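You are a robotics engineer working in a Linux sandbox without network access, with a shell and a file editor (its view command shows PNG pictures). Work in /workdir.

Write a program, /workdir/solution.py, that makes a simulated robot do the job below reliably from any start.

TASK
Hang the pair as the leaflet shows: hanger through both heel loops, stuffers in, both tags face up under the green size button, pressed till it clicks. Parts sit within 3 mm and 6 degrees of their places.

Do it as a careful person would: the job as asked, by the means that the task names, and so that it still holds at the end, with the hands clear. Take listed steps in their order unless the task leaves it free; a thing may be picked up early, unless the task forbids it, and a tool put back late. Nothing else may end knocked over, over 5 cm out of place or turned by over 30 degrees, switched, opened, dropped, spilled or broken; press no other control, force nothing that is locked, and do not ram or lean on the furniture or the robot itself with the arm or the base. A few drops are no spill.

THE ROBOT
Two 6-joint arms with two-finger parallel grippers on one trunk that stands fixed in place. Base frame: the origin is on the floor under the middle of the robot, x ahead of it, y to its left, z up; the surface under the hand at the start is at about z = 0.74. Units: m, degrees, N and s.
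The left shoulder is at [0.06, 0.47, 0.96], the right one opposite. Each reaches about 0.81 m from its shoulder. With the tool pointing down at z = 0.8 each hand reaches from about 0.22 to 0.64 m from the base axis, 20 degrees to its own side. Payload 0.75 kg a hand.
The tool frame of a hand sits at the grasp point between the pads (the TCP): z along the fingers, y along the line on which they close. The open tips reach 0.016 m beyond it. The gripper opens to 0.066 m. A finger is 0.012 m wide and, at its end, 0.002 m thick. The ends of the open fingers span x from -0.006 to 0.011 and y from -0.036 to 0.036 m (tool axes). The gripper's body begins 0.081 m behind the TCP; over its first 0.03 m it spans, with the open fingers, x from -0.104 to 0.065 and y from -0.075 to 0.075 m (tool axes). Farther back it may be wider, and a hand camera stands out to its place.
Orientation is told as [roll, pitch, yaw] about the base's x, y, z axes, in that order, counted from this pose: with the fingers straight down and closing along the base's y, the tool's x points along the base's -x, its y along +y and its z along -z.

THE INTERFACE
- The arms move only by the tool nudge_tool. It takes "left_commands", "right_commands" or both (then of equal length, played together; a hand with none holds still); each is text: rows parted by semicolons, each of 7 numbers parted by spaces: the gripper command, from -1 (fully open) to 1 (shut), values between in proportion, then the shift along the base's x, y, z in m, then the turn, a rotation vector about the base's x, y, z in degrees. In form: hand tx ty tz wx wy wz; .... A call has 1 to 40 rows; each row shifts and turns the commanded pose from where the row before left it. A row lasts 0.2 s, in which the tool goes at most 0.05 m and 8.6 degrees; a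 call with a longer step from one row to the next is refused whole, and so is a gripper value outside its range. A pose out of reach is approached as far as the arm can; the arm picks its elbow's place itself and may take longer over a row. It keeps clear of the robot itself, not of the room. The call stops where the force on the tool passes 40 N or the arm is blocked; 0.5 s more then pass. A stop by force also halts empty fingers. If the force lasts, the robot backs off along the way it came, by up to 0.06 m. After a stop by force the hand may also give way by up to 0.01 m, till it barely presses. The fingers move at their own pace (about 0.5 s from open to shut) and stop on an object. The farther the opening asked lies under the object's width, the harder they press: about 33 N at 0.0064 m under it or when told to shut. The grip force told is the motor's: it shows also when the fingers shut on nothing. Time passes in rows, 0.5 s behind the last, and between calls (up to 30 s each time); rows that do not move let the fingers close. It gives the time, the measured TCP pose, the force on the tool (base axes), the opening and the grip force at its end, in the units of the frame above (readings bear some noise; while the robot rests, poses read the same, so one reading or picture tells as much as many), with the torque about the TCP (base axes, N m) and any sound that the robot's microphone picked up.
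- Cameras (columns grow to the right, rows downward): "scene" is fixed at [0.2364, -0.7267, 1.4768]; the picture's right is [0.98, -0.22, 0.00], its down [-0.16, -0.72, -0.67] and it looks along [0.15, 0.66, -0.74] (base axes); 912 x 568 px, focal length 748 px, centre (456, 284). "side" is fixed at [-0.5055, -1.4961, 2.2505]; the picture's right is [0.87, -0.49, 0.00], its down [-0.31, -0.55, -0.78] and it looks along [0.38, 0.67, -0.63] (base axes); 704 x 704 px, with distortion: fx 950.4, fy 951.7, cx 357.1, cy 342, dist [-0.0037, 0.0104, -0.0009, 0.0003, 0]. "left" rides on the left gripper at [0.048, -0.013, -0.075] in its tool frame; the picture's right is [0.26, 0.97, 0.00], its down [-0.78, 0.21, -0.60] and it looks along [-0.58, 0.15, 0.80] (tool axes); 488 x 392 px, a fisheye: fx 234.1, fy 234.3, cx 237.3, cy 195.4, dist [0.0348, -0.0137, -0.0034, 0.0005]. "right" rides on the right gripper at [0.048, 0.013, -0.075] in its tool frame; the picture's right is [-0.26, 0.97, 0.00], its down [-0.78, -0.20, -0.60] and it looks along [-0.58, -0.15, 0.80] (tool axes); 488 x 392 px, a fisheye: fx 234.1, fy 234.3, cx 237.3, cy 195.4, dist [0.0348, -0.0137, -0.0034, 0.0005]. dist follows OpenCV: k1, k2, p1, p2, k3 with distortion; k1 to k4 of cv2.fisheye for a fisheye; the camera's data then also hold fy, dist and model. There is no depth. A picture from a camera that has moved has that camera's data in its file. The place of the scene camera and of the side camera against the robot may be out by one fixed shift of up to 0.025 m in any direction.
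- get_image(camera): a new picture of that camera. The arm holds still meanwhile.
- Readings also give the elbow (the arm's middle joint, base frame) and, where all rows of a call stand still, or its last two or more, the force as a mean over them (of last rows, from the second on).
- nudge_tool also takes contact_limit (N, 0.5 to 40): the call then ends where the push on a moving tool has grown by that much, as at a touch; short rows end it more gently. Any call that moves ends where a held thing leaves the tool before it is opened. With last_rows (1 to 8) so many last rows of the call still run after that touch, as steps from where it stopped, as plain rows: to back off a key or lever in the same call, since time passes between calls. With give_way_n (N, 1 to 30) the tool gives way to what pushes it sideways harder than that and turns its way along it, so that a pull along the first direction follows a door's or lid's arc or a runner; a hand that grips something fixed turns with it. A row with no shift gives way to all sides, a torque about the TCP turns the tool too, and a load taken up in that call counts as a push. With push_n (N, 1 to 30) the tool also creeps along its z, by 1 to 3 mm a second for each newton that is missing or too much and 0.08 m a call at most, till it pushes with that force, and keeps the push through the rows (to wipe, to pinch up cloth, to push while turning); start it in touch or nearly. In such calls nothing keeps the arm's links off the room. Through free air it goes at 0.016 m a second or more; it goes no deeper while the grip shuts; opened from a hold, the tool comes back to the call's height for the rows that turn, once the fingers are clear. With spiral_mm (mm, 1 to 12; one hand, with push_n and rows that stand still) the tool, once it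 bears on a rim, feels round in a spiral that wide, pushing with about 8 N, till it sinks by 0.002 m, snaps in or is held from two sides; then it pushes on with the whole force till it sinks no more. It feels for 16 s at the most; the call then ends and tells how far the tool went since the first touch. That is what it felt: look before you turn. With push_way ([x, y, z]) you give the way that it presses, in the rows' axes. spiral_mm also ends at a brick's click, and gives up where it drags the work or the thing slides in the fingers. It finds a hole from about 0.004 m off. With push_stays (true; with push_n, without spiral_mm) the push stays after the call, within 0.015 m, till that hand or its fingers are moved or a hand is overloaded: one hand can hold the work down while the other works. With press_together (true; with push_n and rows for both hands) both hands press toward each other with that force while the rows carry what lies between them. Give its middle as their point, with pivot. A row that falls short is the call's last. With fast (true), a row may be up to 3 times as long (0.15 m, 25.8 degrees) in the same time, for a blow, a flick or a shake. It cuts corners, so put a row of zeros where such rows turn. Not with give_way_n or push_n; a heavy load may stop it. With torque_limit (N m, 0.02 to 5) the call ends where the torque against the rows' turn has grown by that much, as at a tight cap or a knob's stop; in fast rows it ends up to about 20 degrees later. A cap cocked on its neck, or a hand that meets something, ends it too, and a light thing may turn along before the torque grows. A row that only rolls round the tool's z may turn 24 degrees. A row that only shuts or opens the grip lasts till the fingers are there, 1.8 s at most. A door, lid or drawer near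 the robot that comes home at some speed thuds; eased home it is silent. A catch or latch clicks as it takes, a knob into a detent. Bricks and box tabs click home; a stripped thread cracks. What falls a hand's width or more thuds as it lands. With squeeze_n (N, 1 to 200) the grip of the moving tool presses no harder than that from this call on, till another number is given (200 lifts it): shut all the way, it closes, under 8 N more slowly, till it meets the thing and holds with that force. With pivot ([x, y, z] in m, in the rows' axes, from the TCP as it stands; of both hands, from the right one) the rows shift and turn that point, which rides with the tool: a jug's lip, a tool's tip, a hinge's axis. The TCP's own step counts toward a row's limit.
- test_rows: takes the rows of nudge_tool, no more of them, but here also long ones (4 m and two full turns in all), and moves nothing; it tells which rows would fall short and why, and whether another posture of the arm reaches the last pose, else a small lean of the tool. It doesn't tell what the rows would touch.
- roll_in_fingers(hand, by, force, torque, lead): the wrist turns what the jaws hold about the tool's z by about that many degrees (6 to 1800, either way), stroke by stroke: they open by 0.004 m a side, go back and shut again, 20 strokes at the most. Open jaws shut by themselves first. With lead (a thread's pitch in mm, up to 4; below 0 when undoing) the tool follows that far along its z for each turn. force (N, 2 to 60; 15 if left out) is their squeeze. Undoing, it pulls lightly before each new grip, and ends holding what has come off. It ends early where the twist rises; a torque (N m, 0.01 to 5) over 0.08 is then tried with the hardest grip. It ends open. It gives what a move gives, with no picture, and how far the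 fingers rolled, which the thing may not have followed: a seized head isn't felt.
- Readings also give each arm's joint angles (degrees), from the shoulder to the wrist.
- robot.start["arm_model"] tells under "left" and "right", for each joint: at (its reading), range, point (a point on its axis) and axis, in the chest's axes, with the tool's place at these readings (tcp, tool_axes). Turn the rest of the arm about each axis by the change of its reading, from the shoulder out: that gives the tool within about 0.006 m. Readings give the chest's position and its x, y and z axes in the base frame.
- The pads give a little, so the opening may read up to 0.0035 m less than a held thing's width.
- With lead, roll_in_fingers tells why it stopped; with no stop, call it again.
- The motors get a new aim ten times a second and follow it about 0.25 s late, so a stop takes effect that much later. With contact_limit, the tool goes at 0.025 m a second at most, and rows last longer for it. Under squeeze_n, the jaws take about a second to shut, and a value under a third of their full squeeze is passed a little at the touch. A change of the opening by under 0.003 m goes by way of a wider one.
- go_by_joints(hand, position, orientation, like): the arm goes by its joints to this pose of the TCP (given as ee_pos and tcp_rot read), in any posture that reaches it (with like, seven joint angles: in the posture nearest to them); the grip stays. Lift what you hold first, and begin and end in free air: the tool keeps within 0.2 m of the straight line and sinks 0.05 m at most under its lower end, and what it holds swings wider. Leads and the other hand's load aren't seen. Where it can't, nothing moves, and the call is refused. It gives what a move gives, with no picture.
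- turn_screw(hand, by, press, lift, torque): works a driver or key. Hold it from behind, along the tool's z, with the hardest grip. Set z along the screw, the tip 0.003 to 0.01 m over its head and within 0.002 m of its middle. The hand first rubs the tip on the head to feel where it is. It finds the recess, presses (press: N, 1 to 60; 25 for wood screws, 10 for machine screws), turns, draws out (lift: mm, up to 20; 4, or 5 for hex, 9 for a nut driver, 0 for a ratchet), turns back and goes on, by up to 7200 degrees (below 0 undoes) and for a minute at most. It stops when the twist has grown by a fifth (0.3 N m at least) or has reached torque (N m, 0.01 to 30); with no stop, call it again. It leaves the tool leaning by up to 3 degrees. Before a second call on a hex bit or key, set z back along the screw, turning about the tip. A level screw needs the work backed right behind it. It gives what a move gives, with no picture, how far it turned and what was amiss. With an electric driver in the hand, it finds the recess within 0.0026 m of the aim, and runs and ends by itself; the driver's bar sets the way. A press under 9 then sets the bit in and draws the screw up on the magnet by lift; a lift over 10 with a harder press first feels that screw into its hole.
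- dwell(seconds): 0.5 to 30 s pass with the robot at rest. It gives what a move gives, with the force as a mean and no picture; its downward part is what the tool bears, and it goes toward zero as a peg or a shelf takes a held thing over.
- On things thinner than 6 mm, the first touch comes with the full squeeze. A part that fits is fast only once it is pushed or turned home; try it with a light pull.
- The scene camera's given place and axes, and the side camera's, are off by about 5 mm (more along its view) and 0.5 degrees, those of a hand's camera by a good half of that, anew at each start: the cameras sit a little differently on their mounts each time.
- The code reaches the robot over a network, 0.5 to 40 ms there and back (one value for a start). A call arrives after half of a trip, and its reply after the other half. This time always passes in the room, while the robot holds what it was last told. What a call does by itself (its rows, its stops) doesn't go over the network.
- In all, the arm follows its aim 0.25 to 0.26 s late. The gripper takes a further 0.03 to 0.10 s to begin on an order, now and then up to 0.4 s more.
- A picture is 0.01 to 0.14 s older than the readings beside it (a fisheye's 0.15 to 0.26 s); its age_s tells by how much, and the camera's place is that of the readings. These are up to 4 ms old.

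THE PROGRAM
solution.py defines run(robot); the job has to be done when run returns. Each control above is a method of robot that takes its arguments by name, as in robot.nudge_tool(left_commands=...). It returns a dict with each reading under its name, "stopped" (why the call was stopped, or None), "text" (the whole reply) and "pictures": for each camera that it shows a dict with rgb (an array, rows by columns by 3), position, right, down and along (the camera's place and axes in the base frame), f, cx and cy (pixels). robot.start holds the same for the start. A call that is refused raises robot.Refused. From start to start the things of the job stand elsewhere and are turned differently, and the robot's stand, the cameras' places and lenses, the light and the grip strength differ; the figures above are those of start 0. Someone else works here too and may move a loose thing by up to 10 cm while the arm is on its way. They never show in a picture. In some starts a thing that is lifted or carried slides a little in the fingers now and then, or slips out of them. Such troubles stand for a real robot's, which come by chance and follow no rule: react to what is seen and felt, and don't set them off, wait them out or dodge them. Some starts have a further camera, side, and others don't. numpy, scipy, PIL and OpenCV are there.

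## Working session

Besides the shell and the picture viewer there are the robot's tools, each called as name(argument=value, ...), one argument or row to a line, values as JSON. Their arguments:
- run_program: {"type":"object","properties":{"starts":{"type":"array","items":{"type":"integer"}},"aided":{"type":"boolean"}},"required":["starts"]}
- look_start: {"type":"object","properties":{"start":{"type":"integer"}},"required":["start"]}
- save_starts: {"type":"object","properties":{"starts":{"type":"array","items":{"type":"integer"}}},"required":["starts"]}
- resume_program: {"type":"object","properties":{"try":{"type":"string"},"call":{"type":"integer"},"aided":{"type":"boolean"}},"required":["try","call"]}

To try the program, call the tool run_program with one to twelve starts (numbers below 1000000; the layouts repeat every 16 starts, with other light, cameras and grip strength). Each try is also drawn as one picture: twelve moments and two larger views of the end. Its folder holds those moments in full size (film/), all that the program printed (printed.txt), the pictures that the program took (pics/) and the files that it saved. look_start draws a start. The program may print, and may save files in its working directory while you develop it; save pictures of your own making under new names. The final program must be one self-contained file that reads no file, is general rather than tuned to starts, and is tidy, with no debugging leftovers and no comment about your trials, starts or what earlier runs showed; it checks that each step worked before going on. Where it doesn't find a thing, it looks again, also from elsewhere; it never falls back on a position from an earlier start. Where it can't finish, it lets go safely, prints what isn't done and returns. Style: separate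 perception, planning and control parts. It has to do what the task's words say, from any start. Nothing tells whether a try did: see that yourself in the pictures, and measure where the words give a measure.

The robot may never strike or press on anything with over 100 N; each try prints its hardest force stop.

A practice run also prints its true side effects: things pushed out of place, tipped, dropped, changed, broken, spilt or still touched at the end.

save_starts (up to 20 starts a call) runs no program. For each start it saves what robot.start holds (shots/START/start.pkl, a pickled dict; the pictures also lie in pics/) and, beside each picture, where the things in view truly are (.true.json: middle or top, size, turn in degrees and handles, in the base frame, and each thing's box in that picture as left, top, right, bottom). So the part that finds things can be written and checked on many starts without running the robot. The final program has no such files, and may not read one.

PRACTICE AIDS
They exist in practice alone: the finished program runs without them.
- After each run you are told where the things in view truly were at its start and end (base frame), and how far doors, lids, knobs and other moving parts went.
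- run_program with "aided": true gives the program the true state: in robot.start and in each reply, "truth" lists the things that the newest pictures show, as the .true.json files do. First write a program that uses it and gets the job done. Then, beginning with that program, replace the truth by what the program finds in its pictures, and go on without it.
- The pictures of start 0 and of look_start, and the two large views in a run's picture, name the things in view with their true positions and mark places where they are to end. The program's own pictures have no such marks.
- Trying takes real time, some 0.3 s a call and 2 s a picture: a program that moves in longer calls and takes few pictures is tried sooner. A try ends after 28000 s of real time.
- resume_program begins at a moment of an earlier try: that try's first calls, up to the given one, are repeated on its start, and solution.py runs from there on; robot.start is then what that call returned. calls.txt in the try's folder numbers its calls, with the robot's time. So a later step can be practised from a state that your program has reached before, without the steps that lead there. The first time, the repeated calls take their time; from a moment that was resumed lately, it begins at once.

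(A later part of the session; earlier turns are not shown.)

```bash
cd /workdir && cat src/50_eyes.py
```

```text
# ======================================================================================
# Perception: keeping the estimate up to date
# ======================================================================================

TABLE = flat(0, 0, TABLE_Z)


@dataclass
class Sighting:
    """A fit, with how it bears on the belief and the noise that comes on top of it."""
    fit: EdgeFit
    rows: np.ndarray
    noise: np.ndarray
    faintness: float = 0.0

    @property
    def good(self):
        return self.fit.merit + self.faintness > GOOD_MATCH and self.fit.surprise < 30

    @property
    def hidden(self):
        return self.fit.count < EdgeFit.FEWEST

    @property
    def refuted(self):
        """Whether much of the thing should show, and does not."""
        return not self.hidden and self.fit.score + self.faintness + 1.2 / math.sqrt(self.fit.count + 1) < 0.33


class Scene:
    """All that is known of the robot and the things."""

    def __init__(self, start):
        self.belief = Belief()
        self.tools = {hand: Tool(self.belief, hand, start) for hand in HANDS}
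        self.cameras = {hand: tool.camera for hand, tool in self.tools.items()}
        for name, data in start["pictures"].items():
            if name not in HANDS:
                self.cameras[name] = Frame(self.belief, Picture(data).told_pose, sigmas(14, 0.6))
        kinds = [JIG, REST, LEFT_SHOE, RIGHT_SHOE, HANGER, KRAFT_TAG, BARCODE_TAG, STUFFER, STUFFER, BUTTON]
        self.things = [Thing(self.belief, kind) for kind in kinds + OTHER_BUTTONS]
        for kind, pose in ON_REST.items():
            self.one(kind).reset(pose, sigmas((1.5, 1.5, 0.3), (0.3, 0.3, 2)), self.one(REST))
        self.table = TableMap()
        self.pictures = {}
        self.latched = False

    def listen(self, text):
        """Notes from a reply's sounds whether the button has clicked on, or has come off again."""
        for sound in re.findall(r"snap|click|pop", " ".join(re.findall(r"heard.*", text))):
            self.latched = sound != "pop"

    def one(self, kind):
        return self.all(kind)[0]

    def all(self, kind):
        return [thing for thing in self.things if thing.kind is kind]

    def robot_bodies(self, camera):
        """The robot's own parts that may hide something from a camera, in the room's frame."""
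        bodies = [(DECK, np.eye(4))]
        for hand, tool in self.tools.items():
            bodies += [(mesh, tool.pose @ pose) for mesh, pose in tool.fingers(FINGER_MASKS)]
            if hand == camera:
                bodies.append((RAIL_MASK, tool.pose))
            else:
                elbow, wrist, axes, _ = tool.linkage.chain(tool.joints.readings + tool.joints.offsets)
                limbs = [tube(np.array(ends) / MM, 50, "unknown", axes[1])
                         for ends in ((tool.linkage.shoulder - 0.12 * UP, tool.linkage.shoulder),
                                      (tool.linkage.shoulder, elbow), (elbow, wrist))]
                bodies += [(HAND, tool.pose), (Mesh(limbs), np.eye(4))]
        return bodies

    def view(self, camera, without=()):
        """What a camera should see around some things; behind them there may be more than the table."""
        pose = self.cameras[camera].pose
        bodies = [(thing.kind.mesh, thing.pose) for thing in self.things if thing.found and thing not in without]
        view = View(self.pictures[camera], inverse(pose) @ TABLE,
                    [(mesh, inverse(pose) @ place) for mesh, place in bodies + self.robot_bodies(camera)])
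        if without:
            view.is_plain = lambda points: self.table.plain[SEARCH_GRID.index(apply(pose, points))]
        return view

    def match(self, camera, view, item, mesh, roughness, leeway=0.0):
        """Fits a frame's mesh to a picture, starting from the estimate."""
        eye = self.cameras[camera]
        rows, guess = item.rows_from(eye), inverse(eye.pose) @ item.pose
        reach = np.linalg.norm(apply(guess, mesh.centre))
        noise = spread_about(frame(mesh.centre), np.repeat([0.5 * roughness + 0.001 * reach,
                                                            roughness / mesh.radius + 0.25 * DEG], 3))
        fit = best_fit(view, mesh, guess, self.belief.spread(rows) + noise + leeway, roughness)
        on_table = np.mean(np.r_[np.any(fit.outline.pairs == MATERIAL["table"], axis=1), 0])
        return Sighting(fit, rows, noise, item.kind.faintness * on_table if isinstance(item, Thing) else 0.0)

    def accept(self, sighting):
        if sighting.good:
            self.belief.observe(sighting.rows, sighting.fit.information, sighting.fit.pull, sighting.noise)
        return sighting

    def sight(self, camera, thing, may_have_moved=False):
        """Corrects the estimate by what a camera's last picture shows of a thing."""
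        view, kind = self.view(camera, [thing]), thing.kind
        steady = self.match(camera, view, thing, kind.mesh, kind.roughness)
        if may_have_moved and not steady.hidden or steady.refuted and thing.kind is not JIG:
            moved = self.match(camera, view, thing, kind.mesh, kind.roughness, thing.leeway())
            gain = moved.fit.merit - steady.fit.merit
            needed = -0.01 if steady.fit.surprise > 16 else 0.04 + 0.5 * max(0, steady.fit.merit - SURE_MATCH)
            if moved.good and gain > needed:
                thing.loosen(thing.leeway())
                return self.accept(moved)
        return self.accept(steady)

    def sight_fingers(self, hand):
        """Finds where the camera sits on its hand from the outline of the open fingers."""
        tool = self.tools[hand]
        mesh = Mesh([mesh.placed(pose) for mesh, pose in tool.fingers(FINGERS)])
        backdrop = frame((0, 0, 0.3), rot_x(math.pi) @ rot_y(0.3))
        view = View(self.pictures[hand], backdrop, [])
        sighting = self.match(hand, view, tool, mesh, 0.15 * MM)
        if sighting.fit.merit > (GOOD_MATCH if tool.finger_fits else SURE_MATCH - 0.015 * tool.finger_looks):
            tool.finger_fits += self.accept(sighting).good
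        tool.finger_looks += 1

    def take_in(self, camera, picture, watched=()):
        """Corrects the estimate by a new picture.  Returns the sighting of each thing tried;
        the watched things are those that may have moved."""
        self.pictures[camera] = picture
        if camera in HANDS:
            tool = self.tools[camera]
            if tool.finger_fits < 5 and not self.load_of(tool) and tool.gap > 0.015:
                self.sight_fingers(camera)
        into = inverse(self.cameras[camera].pose)

        def size(thing):
            """How large the thing looks; zero if it is out of the picture."""
            middle = apply(into, thing.middle)
            angle = thing.kind.mesh.radius / np.linalg.norm(middle)
            shows = middle[2] > 0 and picture.shows(picture.project(middle[None]), -angle * picture.focal[0])[0]
            return angle * shows

        least = 0.06 if camera in HANDS else 0.0
        things = [thing for thing in self.things if thing.found and (thing in watched or size(thing) > least)]
        things.sort(key=lambda thing: (not thing.held, thing in watched, -size(thing)))
        return {thing: self.sight(camera, thing, thing in watched) for thing in things}

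    def weigh_side(self, camera, shoe):
        """Adds what a picture tells of whether a shoe is the left one, and names both shoes anew."""
        view = self.view(camera, [shoe])
        left, right = (self.match(camera, view, shoe, kind.mesh, kind.roughness, 0.1 * shoe.leeway()).fit
                       for kind in SHOES)
        if max(left.merit, right.merit) > GOOD_MATCH:
            shoe.leftness += (left.score - right.score) * min(left.count, right.count)
        shoes = sorted(self.all(LEFT_SHOE) + self.all(RIGHT_SHOE), key=lambda thing: -thing.leftness)
        for thing, kind in zip(shoes, SHOES):
            thing.kind = kind

    def weigh_ends(self, camera, thing):
        """Turns a part end for end if a close picture bears that out better, and tells whether it did.
        A button that lies on its side may hide its hole, so it stays in doubt."""
        view, kind = self.view(camera, [thing]), thing.kind
        fits = [self.match(camera, view, thing, mesh, 0.15 * MM, 0.02 * thing.leeway()).fit
                for mesh in (kind.mesh, Mesh([kind.mesh.placed(kind.reversal())]))]
        as_taken, turned_over = ((fit.score - 0.3) * fit.count for fit in fits)
        is_reversed = turned_over > as_taken + (kind is BUTTON)
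        if is_reversed:
            thing.reset(thing.pose @ kind.reversal(), sigmas(2, 1))
        thing.may_be_reversed = kind is BUTTON and thing.has_toppled
        return is_reversed

    def load_of(self, tool):
        return next((thing for thing in self.things if thing.parent is tool), None)

    def riders(self, thing):
        """The things that lie on this one, directly or on each other."""
        direct = [other for other in self.things if other.parent is thing]
        return direct + [rider for other in direct for rider in self.riders(other)]

    def lose(self, thing):
        """The thing's pose is no longer known; what was held is taken to lie under the hand."""
        if thing.held:
            thing.reset(flat(*thing.pose[:2, 3], TABLE_Z, yaw_of(thing.pose)), np.zeros(6))
        if thing.found:
            thing.leads, thing.may_be_reversed = [(thing.parent, thing.local)], True
        for lost in [thing] + self.riders(thing):
            lost.found = False

    def jostle(self, thing):
        """A thing may have been nudged, the hanger within its play, and what lies on it with it or not."""
        along, across, turn = (0.15, 0.15, 1) if thing.kind is HANGER else (0.45, 0.3, 0.3)
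        sigma = sigmas((along, across, 0.02), (0.02, 0.02, turn))
        riders = [other for other in self.things if other.parent is thing]
        for rider in riders:
            rider.attach(thing.parent)
        for part in [thing] + riders:
            part.loosen(np.diag(sigma ** 2))
        for rider in riders:
            rider.attach(thing)

    def refind_load(self, tool, to_beat):
        """Looks for a held thing that has swung about the line between the fingertips."""
        thing = self.load_of(tool)
        view, pivot, local = self.view(tool.hand, [thing]), frame(FINGERTIP), thing.local
        trials = []
        for angle in np.arange(-60, 61, 10) * DEG:
            thing.local = pivot @ frame((0, 0, 0), rot_y(angle)) @ inverse(pivot) @ local
            fit = self.match(tool.hand, view, thing, thing.kind.mesh, thing.kind.roughness, 3 * thing.leeway()).fit
            trials.append((fit.merit, tool.camera.local @ fit.pose))
        merit, best = max(trials, key=lambda trial: trial[0])
        found = merit > max(GOOD_MATCH, to_beat + 0.12)
        thing.local = best if found else local
        thing.loosen(found * thing.leeway())
        return found and self.sight(tool.hand, thing).good

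    def finds_at_leads(self, thing, cameras):
        """Yields the best fit at a lost thing's leads, if it is good, as (camera, fit, None)."""
        trials = []
        for (parent, local), name in itertools.product(thing.leads, cameras):
            thing.reset(local, np.zeros(6), parent)
            leeway = thing.level_spread(sigmas((6, 6, 3), (6, 6, 10)))
            fit = self.match(name, self.view(name), thing, thing.kind.mesh, thing.kind.roughness, leeway).fit
            trials.append((fit.merit - 0.6 / math.sqrt(fit.count + 1) - 0.003 * fit.surprise, name, fit))
        merit, name, fit = max(trials, key=lambda trial: trial[0], default=(0, None, None))
        if merit > GOOD_MATCH + 0.05:
            yield name, fit, None

    def finds_on_table(self, thing, mesh, cameras):
        """Yields places on the table where a thing may be, as (camera, fit, stance)."""
        kind, top = thing.kind, cv2.erode(np.uint8(self.table.support()), np.ones((5, 5))) > 0
        top &= self.table.plain | (not thing.leads)
        for name in cameras:
            picture, camera, view = self.pictures[name], self.cameras[name].pose, self.view(name)
            alone = View(picture, view.ground, [])
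            for spot in colour_spots(picture, camera, label_materials(view, camera), kind, top)[:4]:
                least, best = GOOD_MATCH, None
                for stance, period in kind.stances()[:None if thing.leads else 1]:
                    poses = poses_at(spot, mesh, stance, period)
                    sigma = sigmas((5 + 0.15 * mesh.radius / MM,) * 2 + (1,), (0.5, 0.5, period / DEG / len(poses) / 2))
                    fit = fit_near(view, camera, mesh, kind.roughness, poses, sigma + 1e-6)
                    merit = fit.merit - 0.05 * (stance[2, 3] > 0)
                    if (merit > least and fit.count > 0.4 * len(alone.outline(mesh, fit.pose))
                            and self.has_room(mesh, camera @ fit.pose)):
                        least, best = merit, (name, fit, stance)
                if best:
                    yield best

    def finds_on_things(self, thing, spot, cameras):
        """Yields places on top of other things near a spot where a thing may have fallen, likewise."""
        kind, others = thing.kind, [other for other in self.things if other.found and not other.held]
        poses = landings(kind, spot, height_map((other.kind, other.pose) for other in others))
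        for name in cameras if poses else ():
            picture, camera = self.pictures[name], self.cameras[name].pose
            unlike = [other for other in others if other.kind.colours != kind.colours]
            labels = label_materials(self.view(name, unlike), camera)
            coloured = [kind.wears(labels_at(picture, labels, apply(inverse(camera) @ pose, kind.hull))).sum()
                        for pose in poses]
            likeliest = [poses[index] for index in np.argsort(coloured)[::-1][:100]]
            fit = fit_near(self.view(name), camera, kind.mesh, kind.roughness, likeliest, sigmas((8, 8, 4), (7, 7, 10)))
            if fit.merit > GOOD_MATCH + 0.08:
                yield name, fit, None

    def evidence(self, thing, mesh, cameras):
        """How far these cameras together bear a thing's pose out; negative if they speak against it."""
        sightings = [self.match(name, self.view(name), thing, mesh, thing.kind.roughness) for name in cameras]
        return sum((sighting.fit.score + sighting.faintness - 0.25) * math.sqrt(sighting.fit.count)
                   for sighting in sightings if not sighting.hidden)

    def discover(self, thing, cameras):
        """Looks for a thing at its leads, all over the table and on top of others, in the last pictures
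        of these cameras; if it is found, all of them refine its pose."""
        self.lose(thing)
        parts, last = [thing] + self.riders(thing), (thing.local, np.zeros(6), thing.parent)
        mesh = Mesh([part.kind.mesh.placed(inverse(thing.pose) @ part.pose) for part in parts])
        finds = itertools.chain(self.finds_at_leads(thing, cameras), self.finds_on_table(thing, mesh, cameras),
                                self.finds_on_things(thing, thing.middle, cameras) if thing.leads else ())
        most, best = 0.0, None
        for name, fit, stance in finds:
            thing.reset(fit.pose, sigmas(3, 3), self.cameras[name])
            evidence = self.evidence(thing, mesh, cameras)
            if evidence > most:
                most, best = evidence, (name, fit, stance)
                if fit.merit > SURE_MATCH and evidence > 3:
                    break
        if best is None:
            thing.reset(*last)
            return False
        first, fit, stance = best
        thing.reset(fit.pose, sigmas(3, 3), self.cameras[first])
        thing.attach(None)
        if stance is not None:
            self.set_on_table(thing, stance)
        for part in parts:
            part.found, part.sought, part.leads = True, False, []
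            self.table.explain(apply(part.pose, part.kind.hull))
        for name, part in itertools.product(sorted(cameras, key=lambda name: name != first), parts):
            self.sight(name, part)
        return True

    def has_room(self, mesh, pose):
        """Whether no other thing stands in the middle of this place."""
        middle = apply(pose, mesh.centre)
        for other in self.things:
            corners = other.kind.mesh.vertices[:, :2]
            inside = apply(inverse(other.pose), middle)[:2]
            if other.found and not other.held and np.all((inside > corners.min(0)) & (inside < corners.max(0))):
                return False
        return True

    def set_on_table(self, thing, stance):
        """Takes in that the thing lies on the table in this stance."""
        twist = twist_between(thing.pose, settled(thing.pose, TABLE @ stance))
        information = np.diag([0, 0, 1, 1, 1, 0] / sigmas(0.2, 0.15) ** 2)
        thing.loosen(np.diag(sigmas(1, 0.5) ** 2))
        rows = np.kron(np.eye(2), thing.pose[:3, :3]) @ thing.rows()
        self.belief.observe(rows, information, information @ twist, np.zeros((6, 6)))

    def map_table(self, cameras):
        for name in cameras:
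            pose = self.cameras[name].pose
            self.table.add(self.pictures[name], pose, label_materials(self.view(name), pose))
```

```bash
cd /workdir && cat src/60_plan.py | head -330
```

```text
# ======================================================================================
# Planning: room for the hand
# ======================================================================================

FINGER_POINTS = FINGERS[1].surface(3.5 * MM)
HAND_POINTS = HAND.surface(10 * MM)


def finger_points(gap):
    """Points all over both fingers, in the tool frame."""
    one = FINGER_POINTS + (0, gap / 2, 0)
    return np.vstack([one, one * (1, -1, 1)])


def apply_each(poses, points):
    return points @ poses[..., :3, :3].swapaxes(-1, -2) + poses[..., None, :3, 3]


class Obstacles:
    """A height map of bodies, given as (kind, pose), and of a scene's unknown things and the
    deck; grown by a few margins."""

    MARGINS = np.array([0, 2, 4, 8, 14, 22]) * MM

    def __init__(self, bodies, scene=None):
        heights = height_map(bodies)
        if scene:
            others = scene.table.heights()
            others[SEARCH_GRID.centres(0)[:, 0].reshape(others.shape) < DECK_EDGE] = DECK_TOP
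            heights = np.maximum(heights, cv2.resize(np.float32(np.where(others > TABLE_Z, others, 0)),
                                                     FINE_GRID.shape[::-1], interpolation=cv2.INTER_NEAREST))
        self.layers = []
        for margin in self.MARGINS:
            disc = cv2.getStructuringElement(cv2.MORPH_ELLIPSE, (2 * round(margin / FINE_GRID.cell) + 1,) * 2)
            self.layers.append(cv2.dilate(heights, disc) + margin)

    def room(self, points):
        """The widest margin that each set of points keeps from the obstacles; negative if none."""
        cells = FINE_GRID.index(points)
        room = np.full(points.shape[:-2], -MM)
        for margin, layer in zip(self.MARGINS, self.layers):
            room = np.where(np.all(points[..., 2] > layer[cells], axis=-1), margin, room)
        return room

    def priced(self, room, prices):
        """The price of each room, from those of touching and of each margin."""
        return np.array(prices)[np.searchsorted(self.MARGINS, room + 1e-9)]

    def passage_cost(self, clouds):
        """What the tightness of a move through these sets of points costs.  It is infinite if they
        touch something, other than in getting out of a tight start."""
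        room = np.minimum(self.room(clouds), clouds[..., 2].min(axis=-1) - TABLE_Z + 5 * MM)
        costs = self.priced(room, (np.inf, 30, 16, 8, 3, 1, 0))
        costs[:min(len(costs) // 4, np.argmax(room >= 0))] = 60
        return costs.max() + 0.15 * costs.sum()

    def hand_cost(self, poses, gap):
        """What the tightness of a hand at these poses costs; infinite where it would touch."""
        body, fingers = apply_each(poses, HAND_POINTS), apply_each(poses, finger_points(gap))
        tips = finger_points(gap)[:, 2] > 0
        rooms = [np.minimum(self.room(body), body[..., 2].min(axis=-1) - TABLE_Z),
                 self.room(fingers[..., ~tips, :]), self.room(fingers[..., tips, :])]
        prices = [(np.inf, np.inf, 14, 5, 1.5, 0.2, 0), (np.inf, 14, 4, 1.5, 0.3, 0, 0), (np.inf, 3, 1, 0.4, 0.1, 0, 0)]
        total = sum(map(self.priced, rooms, prices))
        return np.where(fingers[..., 2].min(axis=-1) > TABLE_Z - 1.5 * MM, total, np.inf)


def standing_bodies(scene, without=()):
    """The things that stand about; a lost one counts where it was last seen."""
    return [(thing.kind, thing.pose) for thing in scene.things if not thing.held and thing not in without]


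# ======================================================================================
# Planning: paths, as joint readings for each row of a call
# ======================================================================================

def eased(twist, step):
    """Shares of a move, slow at both ends, in rows of about that length at most."""
    length = max(np.linalg.norm(twist[:3]) / step, np.linalg.norm(twist[3:]) / min(7 * DEG, 10 * step))
    even = np.linspace(0, 1, max(2, math.ceil(1.3 * length + 1)))[1:]
    return even - 0.5 * np.sin(2 * math.pi * even) / (2 * math.pi)


def straight_path(tool, start, end, step):
    twist = twist_between(start, end)
    return tool.readings_for(np.array([twisted(start, share * twist) for share in eased(twist, step)]))


def paced(tool, course, step):
    """Rows along a finely sampled course of readings, slow at both ends."""
    poses = np.array([tool.pose_at(row) for row in course])
    twists = np.array([twist_between(a, b) for a, b in zip(poses, poses[1:])])
    shifts, turns = np.linalg.norm(twists.reshape(-1, 2, 3), axis=2).T
    run = np.r_[0, np.cumsum(np.maximum(shifts, turns * step / (7 * DEG)) + 1e-9)]
    marks = run[-1] * eased(np.r_[run[-1], np.zeros(5)], step)
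    return np.array([np.interp(marks, run, joint) for joint in course.T]).T


def headroom(tool, pose):
    """How far the hand can go straight up from a pose."""
    heights = np.arange(0.005, 0.36, 0.005)
    blocked = joint_room(tool.readings_for(np.array([raised(pose, height) for height in heights]))) < -3 * DEG
    return 0.005 * np.argmax(np.r_[blocked, True])


def crossing(tool, start, end, bow, roll_timing):
    """The readings of a swing with all joints turning evenly, but for the wrist's roll, which may
    come early or late.  Its middle is bowed outward and upward by so much."""
    first, last = tool.readings_for(start), tool.readings_for(end)
    shares = np.linspace(0, 1, 8 + int(np.abs(last - first).sum() / (3 * DEG)))
    course = first + np.outer(shares, last - first)
    course[:, 5] = np.interp(shares, roll_timing, (first[5], last[5]))
    poses = np.array([tool.pose_at(row) for row in course])
    outward = np.c_[np.cos(course[:, 0]), np.sin(course[:, 0]), 0 * shares]
    poses[:, :3, 3] += np.minimum(1, 1.3 * np.sin(math.pi * shares))[:, None] * (bow[0] * outward + bow[1] * UP)
    return tool.readings_for(poses), poses


def free_path(scene, tool, end, step=0.03):
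    """Straight up, across and straight down to a pose, by the way that is best for being short and low,
    for keeping the elbow bent and the hand and its load clear; None if every way touches something."""
    obstacles, load = Obstacles(standing_bodies(scene), scene), scene.load_of(tool)
    carried = [apply(load.local, load.kind.hull)] if load else []
    points = np.vstack([HAND_POINTS, finger_points(tool.gap)[::3], *carried])
    ends = np.array([tool.pose, end])
    levels = ends[:, 2, 3].min() + np.arange(0, 0.3, 0.025)
    lifts = np.unique(np.clip(levels[:, None] - ends[:, 2, 3], 0, [headroom(tool, pose) for pose in ends]), axis=0)
    bows = itertools.product((0, -0.05, -0.1, -0.16, 0.05), (0, 0.05, 0.11))
    ways = [(8 * lift.max() + 9 * np.abs(bow).sum() + 0.8 * (timing != (0, 1)), lift, bow, timing)
            for lift, bow, timing in itertools.product(lifts, bows, ((0, 1), (0, 0.45), (0.55, 1)))]
    least, best, bend = np.inf, None, min(45 * DEG, *tool.readings_for(ends)[:, 2])
    for cost, lift, bow, timing in sorted(ways, key=lambda way: way[0]):
        if cost >= least:
            break
        course, poses = crossing(tool, *map(raised, ends, lift), bow, timing)
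        if joint_room(course).min() >= min(-4 * DEG, joint_room(course[[0, -1]]).min() - DEG):
            cost += obstacles.passage_cost(apply_each(poses, points)) + 0.4 * max(0, bend - course[:, 2].min()) / DEG
            least, best = min((least, best), (cost, (course, poses)), key=lambda option: option[0])
    if best is None:
        return None
    course, poses = best
    up, down = (straight_path(tool, a, b, 0.7 * step)[:None if np.abs(a - b).max() > MM else 0]
                for a, b in ((ends[0], poses[0]), (poses[-1], end)))
    return np.vstack([up, paced(tool, course, step), down])


def parking_pose(tool):
    """Folded over the deck, out of the other arm's way and of the cameras' sight."""
    return tool.pose_at(np.array([-80 * tool.linkage.side, -25, 122, 0, 83, 0]) * DEG)


def lookout_pose(tool, spot, height=0.2):
    """A pose from which the hand's camera sees a spot of the table, or None."""
    away = spot[:2] - tool.linkage.shoulder[:2]
    heading = math.atan2(away[1], away[0])
    for pitch, back in itertools.product((0, -15, -30), (0.05, 0.1, 0.15, 0.2, 0.25)):
        pose = frame((*(spot[:2] - back * unit(away)), TABLE_Z + height),
                     rot_z(heading) @ rot_y(pitch * DEG) @ TOOL_DOWN)
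        if joint_room(tool.readings_for(pose)) > 5 * DEG and back >= -0.004 * pitch:
            return pose
    return None


# ======================================================================================
# Planning: grasps
# ======================================================================================

@dataclass
class Grasp:
    """The tool's pose in a part's frame, the part's width there, how wide to open for it, and
    whether the fingertips must bear on what the part lies on."""
    pose: np.ndarray
    width: float
    opening: float
    cost: float
    on_surface: bool = False


def pinch(x, z, heading, pitch, roll, width, spare, cost=0.0):
    """A grasp with the middle of the fingertips at (x, 0, z) in the part's frame; in millimetres
    and degrees.  A negative pitch leans the hand toward its camera."""
    turn = rot_z(heading * DEG) @ rot_x(roll * DEG) @ rot_y(pitch * DEG) @ TOOL_DOWN
    pose = frame(np.array([x, 0, z]) * MM - turn @ FINGERTIP, turn)
    return Grasp(pose, width * MM, min(FULL_GAP, (width + 2 * spare) * MM),
                 cost + (pitch / 25) ** 2 + (roll / 6) ** 2)


def shows_point(grasp, point):
    """Whether a point of the part (millimetres) lies within the hand camera's picture."""
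    seen = apply(inverse(grasp.pose), np.array(point) * MM) - (0.048, 0, -0.075)
    return -77 * DEG < math.atan2(seen[0], seen[2]) < 2 * DEG


def sine(degrees):
    return abs(math.sin(degrees * DEG))


def hanger_grasps():
    """On the stud."""
    return [pinch(-28.1, 7 + 4 * sine(pitch), heading, pitch, 0, 6.8, 7, 0.5 * sine(heading) ** 2)
            for heading in range(0, 360, 15) for pitch in range(-45, 41, 5)]


def toppled_grasps(middle, foot, widths):
    """From the side and from the foot of a part, by its width for each heading."""
    return [replace(pinch(0, middle if abs(pitch) < 110 else foot, heading, pitch, 0, width, 5), cost=12)
            for heading, width in widths for pitch in (-145, -135, -125, -105, -90, -75, 75, 90, 105, 125, 135)]


def button_grasps():
    return ([pinch(0, 6 + 3 * sine(pitch), heading, pitch, 0, 18.6, 7)
             for heading in range(0, 360, 15) for pitch in range(-55, 46, 5)]
            + [pinch(0, 9.5, heading, pitch, 0, 18.6, 4, 2) for heading in range(0, 360, 5) for pitch in (-55, -50, 45)]
            + toppled_grasps(8, 6.5, [(heading, 18.6) for heading in range(0, 360, 15)]))


def stuffer_grasps():
    widths = [(0, 30.8), (90, 39.6), (180, 30.8), (270, 39.6)]
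    return [pinch(0, 52, heading, pitch, roll, width, 5, 0.5 * bool(heading % 180)) for heading, width in widths
            for pitch in range(-55, 46, 5) for roll in (-8, 0, 8)] + toppled_grasps(32, 12, widths)


def shoe_grasps():
    """Across the collar, square or at a slant, clear of the strap and best with the heel loop in sight."""
    grasps = [pinch(x, z, heading, pitch, roll, 58, 8, (64 - x) / 20 + (z - 48) / 5)
              for x, z in ((48, 48), (56, 48), (64, 48), (40, 55), (52, 55))
              for heading in (0, 180) for pitch in range(-60, 36, 5) for roll in range(-15, 16, 5)]
    grasps += [pinch(x, z, slant + 90 - 90 * flip, -flip * pitch, flip * math.copysign(roll, slant), 58, 8,
                     (64 - x) / 20 + (z - 48) / 5 + (slant / 13) ** 2)
               for x, z in ((38, 51), (42, 55)) for slant in (-22, -12, 12, 22) for flip in (1, -1)
               for pitch in range(20, 46, 5) for roll in (0, 5, 10, 15)]
    for grasp in grasps:
        grasp.cost += 0 if shows_point(grasp, (0, 0, 72)) else 2.5
    return [grasp for grasp in grasps if apply(grasp.pose, [0, 0, -0.015])[0] < 0.071]


def tag_grasps():
    """Across the tail where it overhangs; for a fallen tag also farther up, lengthwise, or flat on a surface."""
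    pitches = range(-45, 41, 5)
    grasps = [pinch(x, -3 - 20 * sine(roll), heading, pitch, roll, 40, 4, abs(roll) / 4 - (x + 36) / 15)
              for x in (-36, -41) for heading in (0, 180) for pitch in pitches for roll in (-8, -4, 0, 4, 8)]
    grasps += [pinch(x, -2, heading, pitch, 0, 40, 4, 8)
               for x in (-22, -8) for heading in (0, 180) for pitch in pitches]
    grasps += [pinch(-19.85, -1.5, heading, pitch, 0, 58.1, 4, 10) for heading in (90, 270) for pitch in pitches]
    return grasps + [replace(pinch(x, 1.8 + 5 * sine(pitch), heading, pitch, 0, 40, 4, 5 + abs(pitch) / 4),
                             on_surface=True)
                     for x in (-36, -24) for heading in (0, 180) for pitch in range(-20, 21, 5)]


GRASPS = {HANGER: hanger_grasps(), STUFFER: stuffer_grasps(), BUTTON: button_grasps(),
          **dict.fromkeys(SHOES, shoe_grasps()), **dict.fromkeys(TAGS, tag_grasps())}


def reach_cost(tool, poses):
    """What nearness to the joints' limits costs at these tool poses; infinite beyond them.
    A nearly straight elbow makes the hand unsteady."""
    readings = tool.readings_for(poses)
    room, bend = joint_room(readings), readings[..., 2] - JOINT_LOW[2]
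    cost = 3 * np.maximum(1 - room / (14 * DEG), 0) ** 2 + 7 * np.maximum(1 - bend / (50 * DEG), 0) ** 2
    return np.where(room > 0, cost, np.inf)


def standing_cost(tool, kind, poses, obstacles, wanted=True):
    """For each (wanted) grasp of a kind, the cost of holding the part at the worst of these poses."""
    grasps = GRASPS[kind]
    hands = np.array(poses)[:, None] @ np.array([grasp.pose for grasp in grasps])
    lifted = hands.copy()
    lifted[..., 2, 3] += 0.03
    cost = np.where(wanted, np.maximum(reach_cost(tool, hands), reach_cost(tool, lifted)).max(axis=0), np.inf)
    openings = np.array([grasp.opening for grasp in grasps])
    for opening in np.unique(openings):
        chosen = np.isfinite(cost) & (openings == opening)
        if chosen.any():
            cost[chosen] += obstacles.hand_cost(hands[:, chosen], opening).max(axis=0)
    return cost


def own_cost(kind):
    return np.array([grasp.cost for grasp in GRASPS[kind]])


def picking_cost(tool, kind, pose, obstacles):
    return standing_cost(tool, kind, [pose], obstacles) + own_cost(kind)


def reach_estimate(tool, kind, places, costs):
    """For each place of a part, the least of these costs of its grasps together with that of reaching
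    the place; by a sample of the grasps."""
    usable = np.argsort(costs)[:np.isfinite(costs).sum()]
    usable = usable[np.unique(np.geomspace(1, len(usable) + 1e-6, 50).astype(int)) - 1] if len(usable) else usable
    hands = np.array([grasp.pose for grasp in GRASPS[kind]])[usable]
    return (reach_cost(tool, places[:, None] @ hands) + costs[usable]).min(axis=1, initial=np.inf)


# ======================================================================================
# Planning: where the parts go, and how they get there
# ======================================================================================

@dataclass
class Goal:
    """A part's place on a base (None for the room), and the shifts from it, in the base's axes,
    by way of which the part comes in."""
    base: Thing
    local: np.ndarray
    approach: np.ndarray = field(default_factory=lambda: np.array([(0, 0, 20), (0, 0, 4)]) * MM)

    @property
    def pose(self):
        return self.local if self.base is None else self.base.pose @ self.local

    def off(self, shift):
        """The pose moved by a shift in the base's axes."""
        return shifted(self.pose, shift if self.base is None else self.base.pose[:3, :3] @ shift)

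    def track(self):
        """The poses that the part passes at its lowest."""
        entry = self.approach[0] * (1, 1, 0)
        return [self.off(share * entry) for share in ((1, 0.5, 0) if entry.any() else (0,))]

    def variants(self, kind):
        """The same place with the part turned in each way that makes no difference."""
        count = min(24, round(2 * math.pi / kind.period))
        return [Goal(self.base, self.local @ flat(0, 0, 0, 2 * math.pi * k / count), self.approach)
                for k in range(count)]

    def leg_of(self, thing):
        """The index of the last shift that a thing on its way in has passed, or the number of shifts
        if it is seated.  None if it is not on its way in."""
        offset = apply(self.local, (inverse(self.pose) @ thing.pose)[:3, 3]) - self.local[:3, 3]
        legs = np.diff(self.approach, axis=0, append=np.zeros((1, 3)))
```

```bash
cd /workdir && cat src/60_plan.py | tail -n +331
```

```text
        shares = np.clip(np.sum((offset - self.approach) * legs, axis=1) / np.sum(legs * legs, axis=1), 0, 1)
        aside = np.linalg.norm(self.approach + shares[:, None] * legs - offset, axis=1)
        if self.base is None or aside.min() > 8 * MM or max(self.miss(thing)[1:]) > 25 * DEG:
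            return None
        if np.linalg.norm(offset) > 8 * MM:
            return max(1, np.argmin(aside))
        return len(legs) - (not offset[2] < 4 * MM < self.approach[-1, 2])

    def offset(self, thing):
        """Where a thing's middle is, from where it should be."""
        return thing.middle - apply(self.pose, thing.kind.mesh.centre)

    def miss(self, thing):
        """How far a thing is from the place: its middle's distance, its turn and its tilt."""
        error = inverse(self.pose) @ thing.pose
        return np.linalg.norm(self.offset(thing)), abs(wrap(yaw_of(error), thing.kind.period)), tilt_of(error)


@dataclass(eq=False)
class Step:
    """A step of the leaflet: a kind of part, its place on the jig, the step that it rests on."""
    kind: Kind
    on_jig: np.ndarray
    base: "Step"
    approach: list
    thing: Thing = None
    tries: int = 0
    corrections: int = 0

    def is_within(self, scene, millimetres):
        """Whether its part sits within that distance, and twice as many degrees, of its place; the button
        must have clicked."""
        if self.thing is None or not self.thing.found:
            return False
        if self.kind is BUTTON:
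            return scene.latched
        distance, turn, tilt = self.goal(scene).miss(self.thing)
        return distance < millimetres * MM and max(turn, tilt) < 2 * millimetres * DEG

    def planned_goal(self, scene):
        return Goal(scene.one(JIG), self.on_jig, np.array(self.approach) * MM)

    def goal(self, scene):
        """The place as it follows from where the base truly lies.  The tags keep square to the jig
        though the hanger has play on its pins; a stuffer makes up for half of what its shoe is off."""
        planned = self.planned_goal(scene)
        if self.base is None:
            return planned
        base, local = self.base.thing, inverse(self.base.on_jig) @ self.on_jig
        shares = (0, 0, 0, 0, 0, 1) if base.kind is HANGER else (0.5, 0.5, 0, 0, 0, 0)
        local = twisted(local, shares * twist_between(local, inverse(base.pose) @ planned.pose))
        return Goal(base, local, planned.approach)


def leaflet_steps():
    def from_above(*heights):
        return [(0, 0, height) for height in heights]

    hanger = Step(HANGER, place(0, 0, 70), None, from_above(36, 14))
    shoes = [Step(kind, place(18.3, 42.7 * side, 0), None,
                  [(2, 30 * side, 82), (2, 30 * side, 30), (2, 29 * side, 1), (2, 14 * side, 1), (2, 0, 1)])
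             for kind, side in zip(SHOES, (1, -1))]
    on_insole = frame(np.array([46.8, 0, 23.3]) * MM, rot_y(1.4 * DEG))
    stuffers = [Step(STUFFER, shoe.on_jig @ on_insole, shoe, [(1, -side, 76), (1, -side, 56), (0.7, 0, 10)])
                for shoe, side in zip(shoes, (1, -1))]
    return [hanger, *shoes, *stuffers,
            Step(KRAFT_TAG, place(-28.1, 0, 74, -90), hanger, from_above(38, 20)),
            Step(BARCODE_TAG, place(-28.1, 0, 75, 90), hanger, from_above(38, 19)),
            Step(BUTTON, place(-28.1, 0, 76), hanger, from_above(36, 17))]


@dataclass
class Carry:
    """One pick and place."""
    thing: Thing
    tool: Tool
    grasp: Grasp
    goal: Goal
    cost: float


class Planner:
    """Chooses the next carry toward a step, minding the steps still to come."""

    EASY, RELAY = 7.0, 4.0

    def __init__(self, scene, steps):
        self.scene, self.steps = scene, steps
        self.failures = []

    def take_stock(self):
        """Notes for each step which part, if any, lies at or about its place.  A shoe counts only
        while the hanger sits on its pins."""
        for step in self.steps:
            step.thing = None
            is_ready = step.base.thing if step.base else step.kind is HANGER or self.steps[0].is_within(self.scene, 4)
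            for thing in self.scene.all(step.kind) if is_ready else ():
                goal = step.goal(self.scene)
                if thing.found and not thing.held and np.linalg.norm((inverse(goal.pose) @ thing.pose)[:3, 3]) < 0.016:
                    step.thing = thing
                    thing.attach(goal.base)

    def candidates(self, step):
        """The things that could serve for a step."""
        if step.thing:
            return [step.thing]
        return [thing for thing in self.scene.all(step.kind) if all(other.thing is not thing for other in self.steps)]

    def is_loose(self, thing):
        return not thing.held and thing.kind is not JIG and all(step.thing is not thing for step in self.steps)

    def loose_things(self):
        return [thing for thing in self.scene.things if thing.found and thing.kind in GRASPS and self.is_loose(thing)]

    def open_steps(self):
        return [step for step in self.steps if step.thing is None]

    def zones(self, steps):
        return [(step.kind, pose) for step in steps for pose in step.planned_goal(self.scene).track()]

    def obstacles(self, without, extra=()):
        without = without + [rider for thing in without if thing for rider in self.scene.riders(thing)]
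        return Obstacles(standing_bodies(self.scene, without) + list(extra), self.scene)

    def obstacles_at(self, step):
        """What will stand about when the time of that step has come."""
        earlier = [other for other in self.steps[:self.steps.index(step)] if other.thing is None]
        return self.obstacles(self.loose_things() + [step.thing],
                              [(other.kind, other.planned_goal(self.scene).pose) for other in earlier])

    def distrust(self, thing, tool):
        """For each grasp, a cost for being like those with which this hand failed on the thing."""
        turns = np.array([grasp.pose[:3, :3] for grasp in GRASPS[thing.kind]])
        return sum(2.5 * (np.sum(turns * failure.grasp.pose[:3, :3], axis=(1, 2)) > 1 + 2 * math.cos(18 * DEG))
                   for failure in self.failures if failure.thing is thing and failure.tool is tool)

    def direct(self, thing, start, goal, obstacles, goal_obstacles):
        """The cheapest way for one hand to take a part from a pose to a goal, or None."""
        best, kind = None, thing.kind
        for tool in self.scene.tools.values():
            picking = picking_cost(tool, kind, start, obstacles) + self.distrust(thing, tool)
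            for variant in goal.variants(kind):
                wanted = picking < (best.cost if best else np.inf)
                costs = picking + standing_cost(tool, kind, variant.track(), goal_obstacles, wanted)
                index = np.argmin(costs)
                cost = costs[index] + 0.1 * abs(wrap(yaw_of(variant.pose) - yaw_of(start)))
                if cost < (best.cost if best else np.inf):
                    best = Carry(thing, tool, GRASPS[kind][index], variant, cost)
        return best

    def free_places(self, thing, obstacles, stance=np.eye(4), period=None):
        """Poses where a part can wait, a tag on a pedestal; and a cost for lying near other things."""
        scene, kind = self.scene, thing.kind
        if kind in TAGS:
            middle = flat(*kind.mesh.centre[:2])
            poses = np.array([scene.one(REST).pose @ ON_REST[tag] @ middle @ place(0, 0, 0, turn) @ inverse(middle)
                              for tag in TAGS for turn in range(0, 360, 15)])
            poses = poses[obstacles.room(apply_each(poses, kind.hull) + 4.3 * MM * UP) >= 4 * MM]
            return poses, np.zeros(len(poses))
        taken = (obstacles.layers[0][::2, ::2] > 0) | ~scene.table.support()
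        distances = cv2.distanceTransform(np.uint8(~taken), cv2.DIST_L2, 5) * SEARCH_GRID.cell
        turns = np.arange(0, (period or kind.period) - 1e-9, 22.5 * DEG)
        poses = np.array([flat(x, y, TABLE_Z, yaw) for x in np.arange(0.26, 0.66, 0.025)
                          for y in np.arange(-0.6, 0.6, 0.035) for yaw in turns])
        points = apply(stance, kind.hull)
        points = np.vstack([level(cv2.convexHull(np.float32(points[:, :2]))[:, 0], 0), points[::25]])
        room = distances[SEARCH_GRID.index(apply_each(poses, points))].min(axis=1)
        return poses[room > 0.015] @ stance, 200 * np.maximum(0.032 - room[room > 0.015], 0)

    def best_leg(self, thing, places, bounds, onward):
        """The carry to one of these places that is cheapest with the onward cost of it and its index, or
        None.  The places are tried in the order of these lower bounds."""
        best, obstacles = None, self.obstacles([thing])
        for rank, index in enumerate(np.argsort(bounds)[:60]):
            if bounds[index] >= (best.cost - 0.5 if best else np.inf) or best and rank > 20:
                break
            leg = self.direct(thing, thing.pose, Goal(None, places[index]), obstacles, obstacles)
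            cost = leg.cost + onward(leg, index) if leg else np.inf
            best = replace(leg, cost=cost) if cost < (best.cost if best else np.inf) else best
        return best

    def stand_up(self, thing):
        """The carry that sets a toppled part upright on a free place; else on its side on one from
        which it can be stood up; else None."""
        kind, tools, now = thing.kind, self.scene.tools.values(), self.obstacles([thing])
        from_above = np.where([grasp.pose[2, 2] < -0.5 for grasp in GRASPS[kind]], 0, np.inf)
        picking = {tool: picking_cost(tool, kind, thing.pose, now) for tool in tools}
        meanwhile = self.obstacles([thing], self.zones(self.open_steps()))

        def onward(leg, index):
            return extra[index] + np.min([picking_cost(tool, kind, leg.goal.pose, now) + from_above for tool in tools])

        for stance, _ in kind.stances():
            places, extra = self.free_places(thing, meanwhile, stance, math.tau)
            extra += np.linalg.norm(places[:, :3, 3] - thing.middle, axis=1)
            bounds = (extra + np.min([reach_estimate(tool, kind, places, picking[tool]) for tool in tools], 0)
                      + np.min([reach_estimate(tool, kind, places, own_cost(kind) + from_above) for tool in tools], 0))
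            leg = self.best_leg(thing, places, bounds, onward)
            if leg:
                return leg
        return None

    def relay(self, thing, step, waits):
        """The first leg of the cheapest way to a step's place by a free place, or None.  If the other
        hand goes on from there, it may set the part down once more for a better grasp.  A thing that
        waits keeps out of the way of the steps before its own."""
        if thing.has_toppled:
            return self.stand_up(thing)
        kind, start, goal = thing.kind, thing.pose, step.planned_goal(self.scene)
        now, then = self.obstacles([thing]), self.obstacles_at(step)
        meanwhile = self.obstacles([thing], self.zones(self.open_steps())) if waits else now
        later = meanwhile if waits else then
        places, extra = self.free_places(thing, meanwhile)
        extra += sum(np.linalg.norm(places[:, :2, 3] - end[:2, 3], axis=1) for end in (start, goal.pose))
        tools, own = list(self.scene.tools.values()), own_cost(kind)
        placing = [[own + standing_cost(tool, kind, variant.track(), then) for variant in goal.variants(kind)[:2]]
                   for tool in tools]
        regrasping = {tool: self.RELAY + 2 + np.min(costs) for tool, costs in zip(tools, placing)}
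        other = dict(zip(tools, tools[::-1]))

        def estimate(tool, costs):
            return reach_estimate(tool, kind, places, costs)

        def onward(leg, index):
            last, partner = self.direct(thing, leg.goal.pose, goal, later, then), other[leg.tool]
            by_regrasping = picking_cost(partner, kind, leg.goal.pose, later).min() + regrasping[partner]
            return extra[index] + min(last.cost if last else np.inf, by_regrasping)

        second = np.min([estimate(tool, costs) for tool, variants in zip(tools, placing) for costs in variants], 0)
        bounds = extra + np.min([estimate(tool, picking_cost(tool, kind, start, now))
                                 + np.minimum(second, estimate(other[tool], own) + regrasping[other[tool]])
                                 for tool in tools], 0)
        return self.best_leg(thing, places, bounds, onward)

    def placing_cost(self, thing, poses):
        """What it costs to bring a held thing to each of these poses, as it sits in the fingers."""
        hands = np.array(poses) @ inverse(thing.local)
        return reach_cost(thing.parent, hands) + self.obstacles([]).hand_cost(hands, thing.parent.gap + 0.01)

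    def resting_place(self, thing):
        """The handiest free place for putting down a held thing, or None."""
        places, costs = self.free_places(thing, self.obstacles([]))
        costs += (reach_cost(thing.parent, places @ inverse(thing.local))
                  + 5 * np.linalg.norm(places[:, :3, 3] - thing.pose[:3, 3], axis=1))
        places, costs = (array[np.argsort(costs)[:60]] for array in (places, costs))
        costs = costs + self.placing_cost(thing, places) if len(places) else costs
        return Goal(None, places[np.argmin(costs)]) if np.isfinite(costs).any() else None

    def ease_of_picking(self, thing, obstacles):
        return min(picking_cost(tool, thing.kind, thing.pose, obstacles).min() for tool in self.scene.tools.values())

    def crowding(self, thing):
        """The loose neighbour that makes a thing hard to pick up, if there is one."""
        cost = self.ease_of_picking(thing, self.obstacles([thing]))
        for other in self.loose_things() if cost > self.EASY else ():
            if other is not thing and np.linalg.norm(other.middle - thing.middle) < 0.2:
                if self.ease_of_picking(thing, self.obstacles([thing, other])) < cost - 6:
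                    return other
        return None

    def in_the_way(self, thing, step):
        """A loose thing that lies where the step's part must go, or that it would hem in."""
        goal = step.planned_goal(self.scene)
        zone, margin = Obstacles(self.zones([step])), (14 if step.kind in SHOES else 4) * MM
        for other in self.loose_things():
            if other in [thing] + self.scene.riders(thing) or np.linalg.norm(goal.offset(other)) > 0.3:
                continue
            points = apply(other.pose, other.kind.hull)
            if zone.room(points[points[:, 2] > goal.pose[2, 3] - 0.01]) < margin:
                return other
            hemmed = self.ease_of_picking(other, self.obstacles([other, thing], [(step.kind, goal.pose)]))
            if hemmed > self.EASY and hemmed > self.ease_of_picking(other, self.obstacles([other, thing])) + 6:
                return other
        return None

    def put_aside(self, thing, depth=2):
        """The carry that takes a thing, or first what hems it in, out of the way."""
        neighbour = depth and self.crowding(thing)
        carry = neighbour and self.put_aside(neighbour, depth - 1)
        return carry or self.relay(thing, [step for step in self.open_steps() if step.kind is thing.kind][-1], True)

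    def next_carry(self, step, things):
        """The next carry toward a step with one of these things; None if there is no way."""
        options = []
        for thing in things:
            obstacles = self.obstacles([thing])
            carry = self.direct(thing, thing.pose, step.goal(self.scene), obstacles, obstacles)
            options.append((carry.cost if carry else np.inf, thing, carry))
        cost, thing, carry = min(options, key=lambda option: option[0])
        blocker = self.in_the_way(thing, step) or not step.thing and self.crowding(thing)
        aside = blocker and self.put_aside(blocker)
        if aside or cost < self.EASY or step.thing and carry:
            return aside or carry
        relay = self.relay(thing, step, False)
        return relay if relay and (thing.has_toppled or relay.cost + self.RELAY < cost) else carry
```

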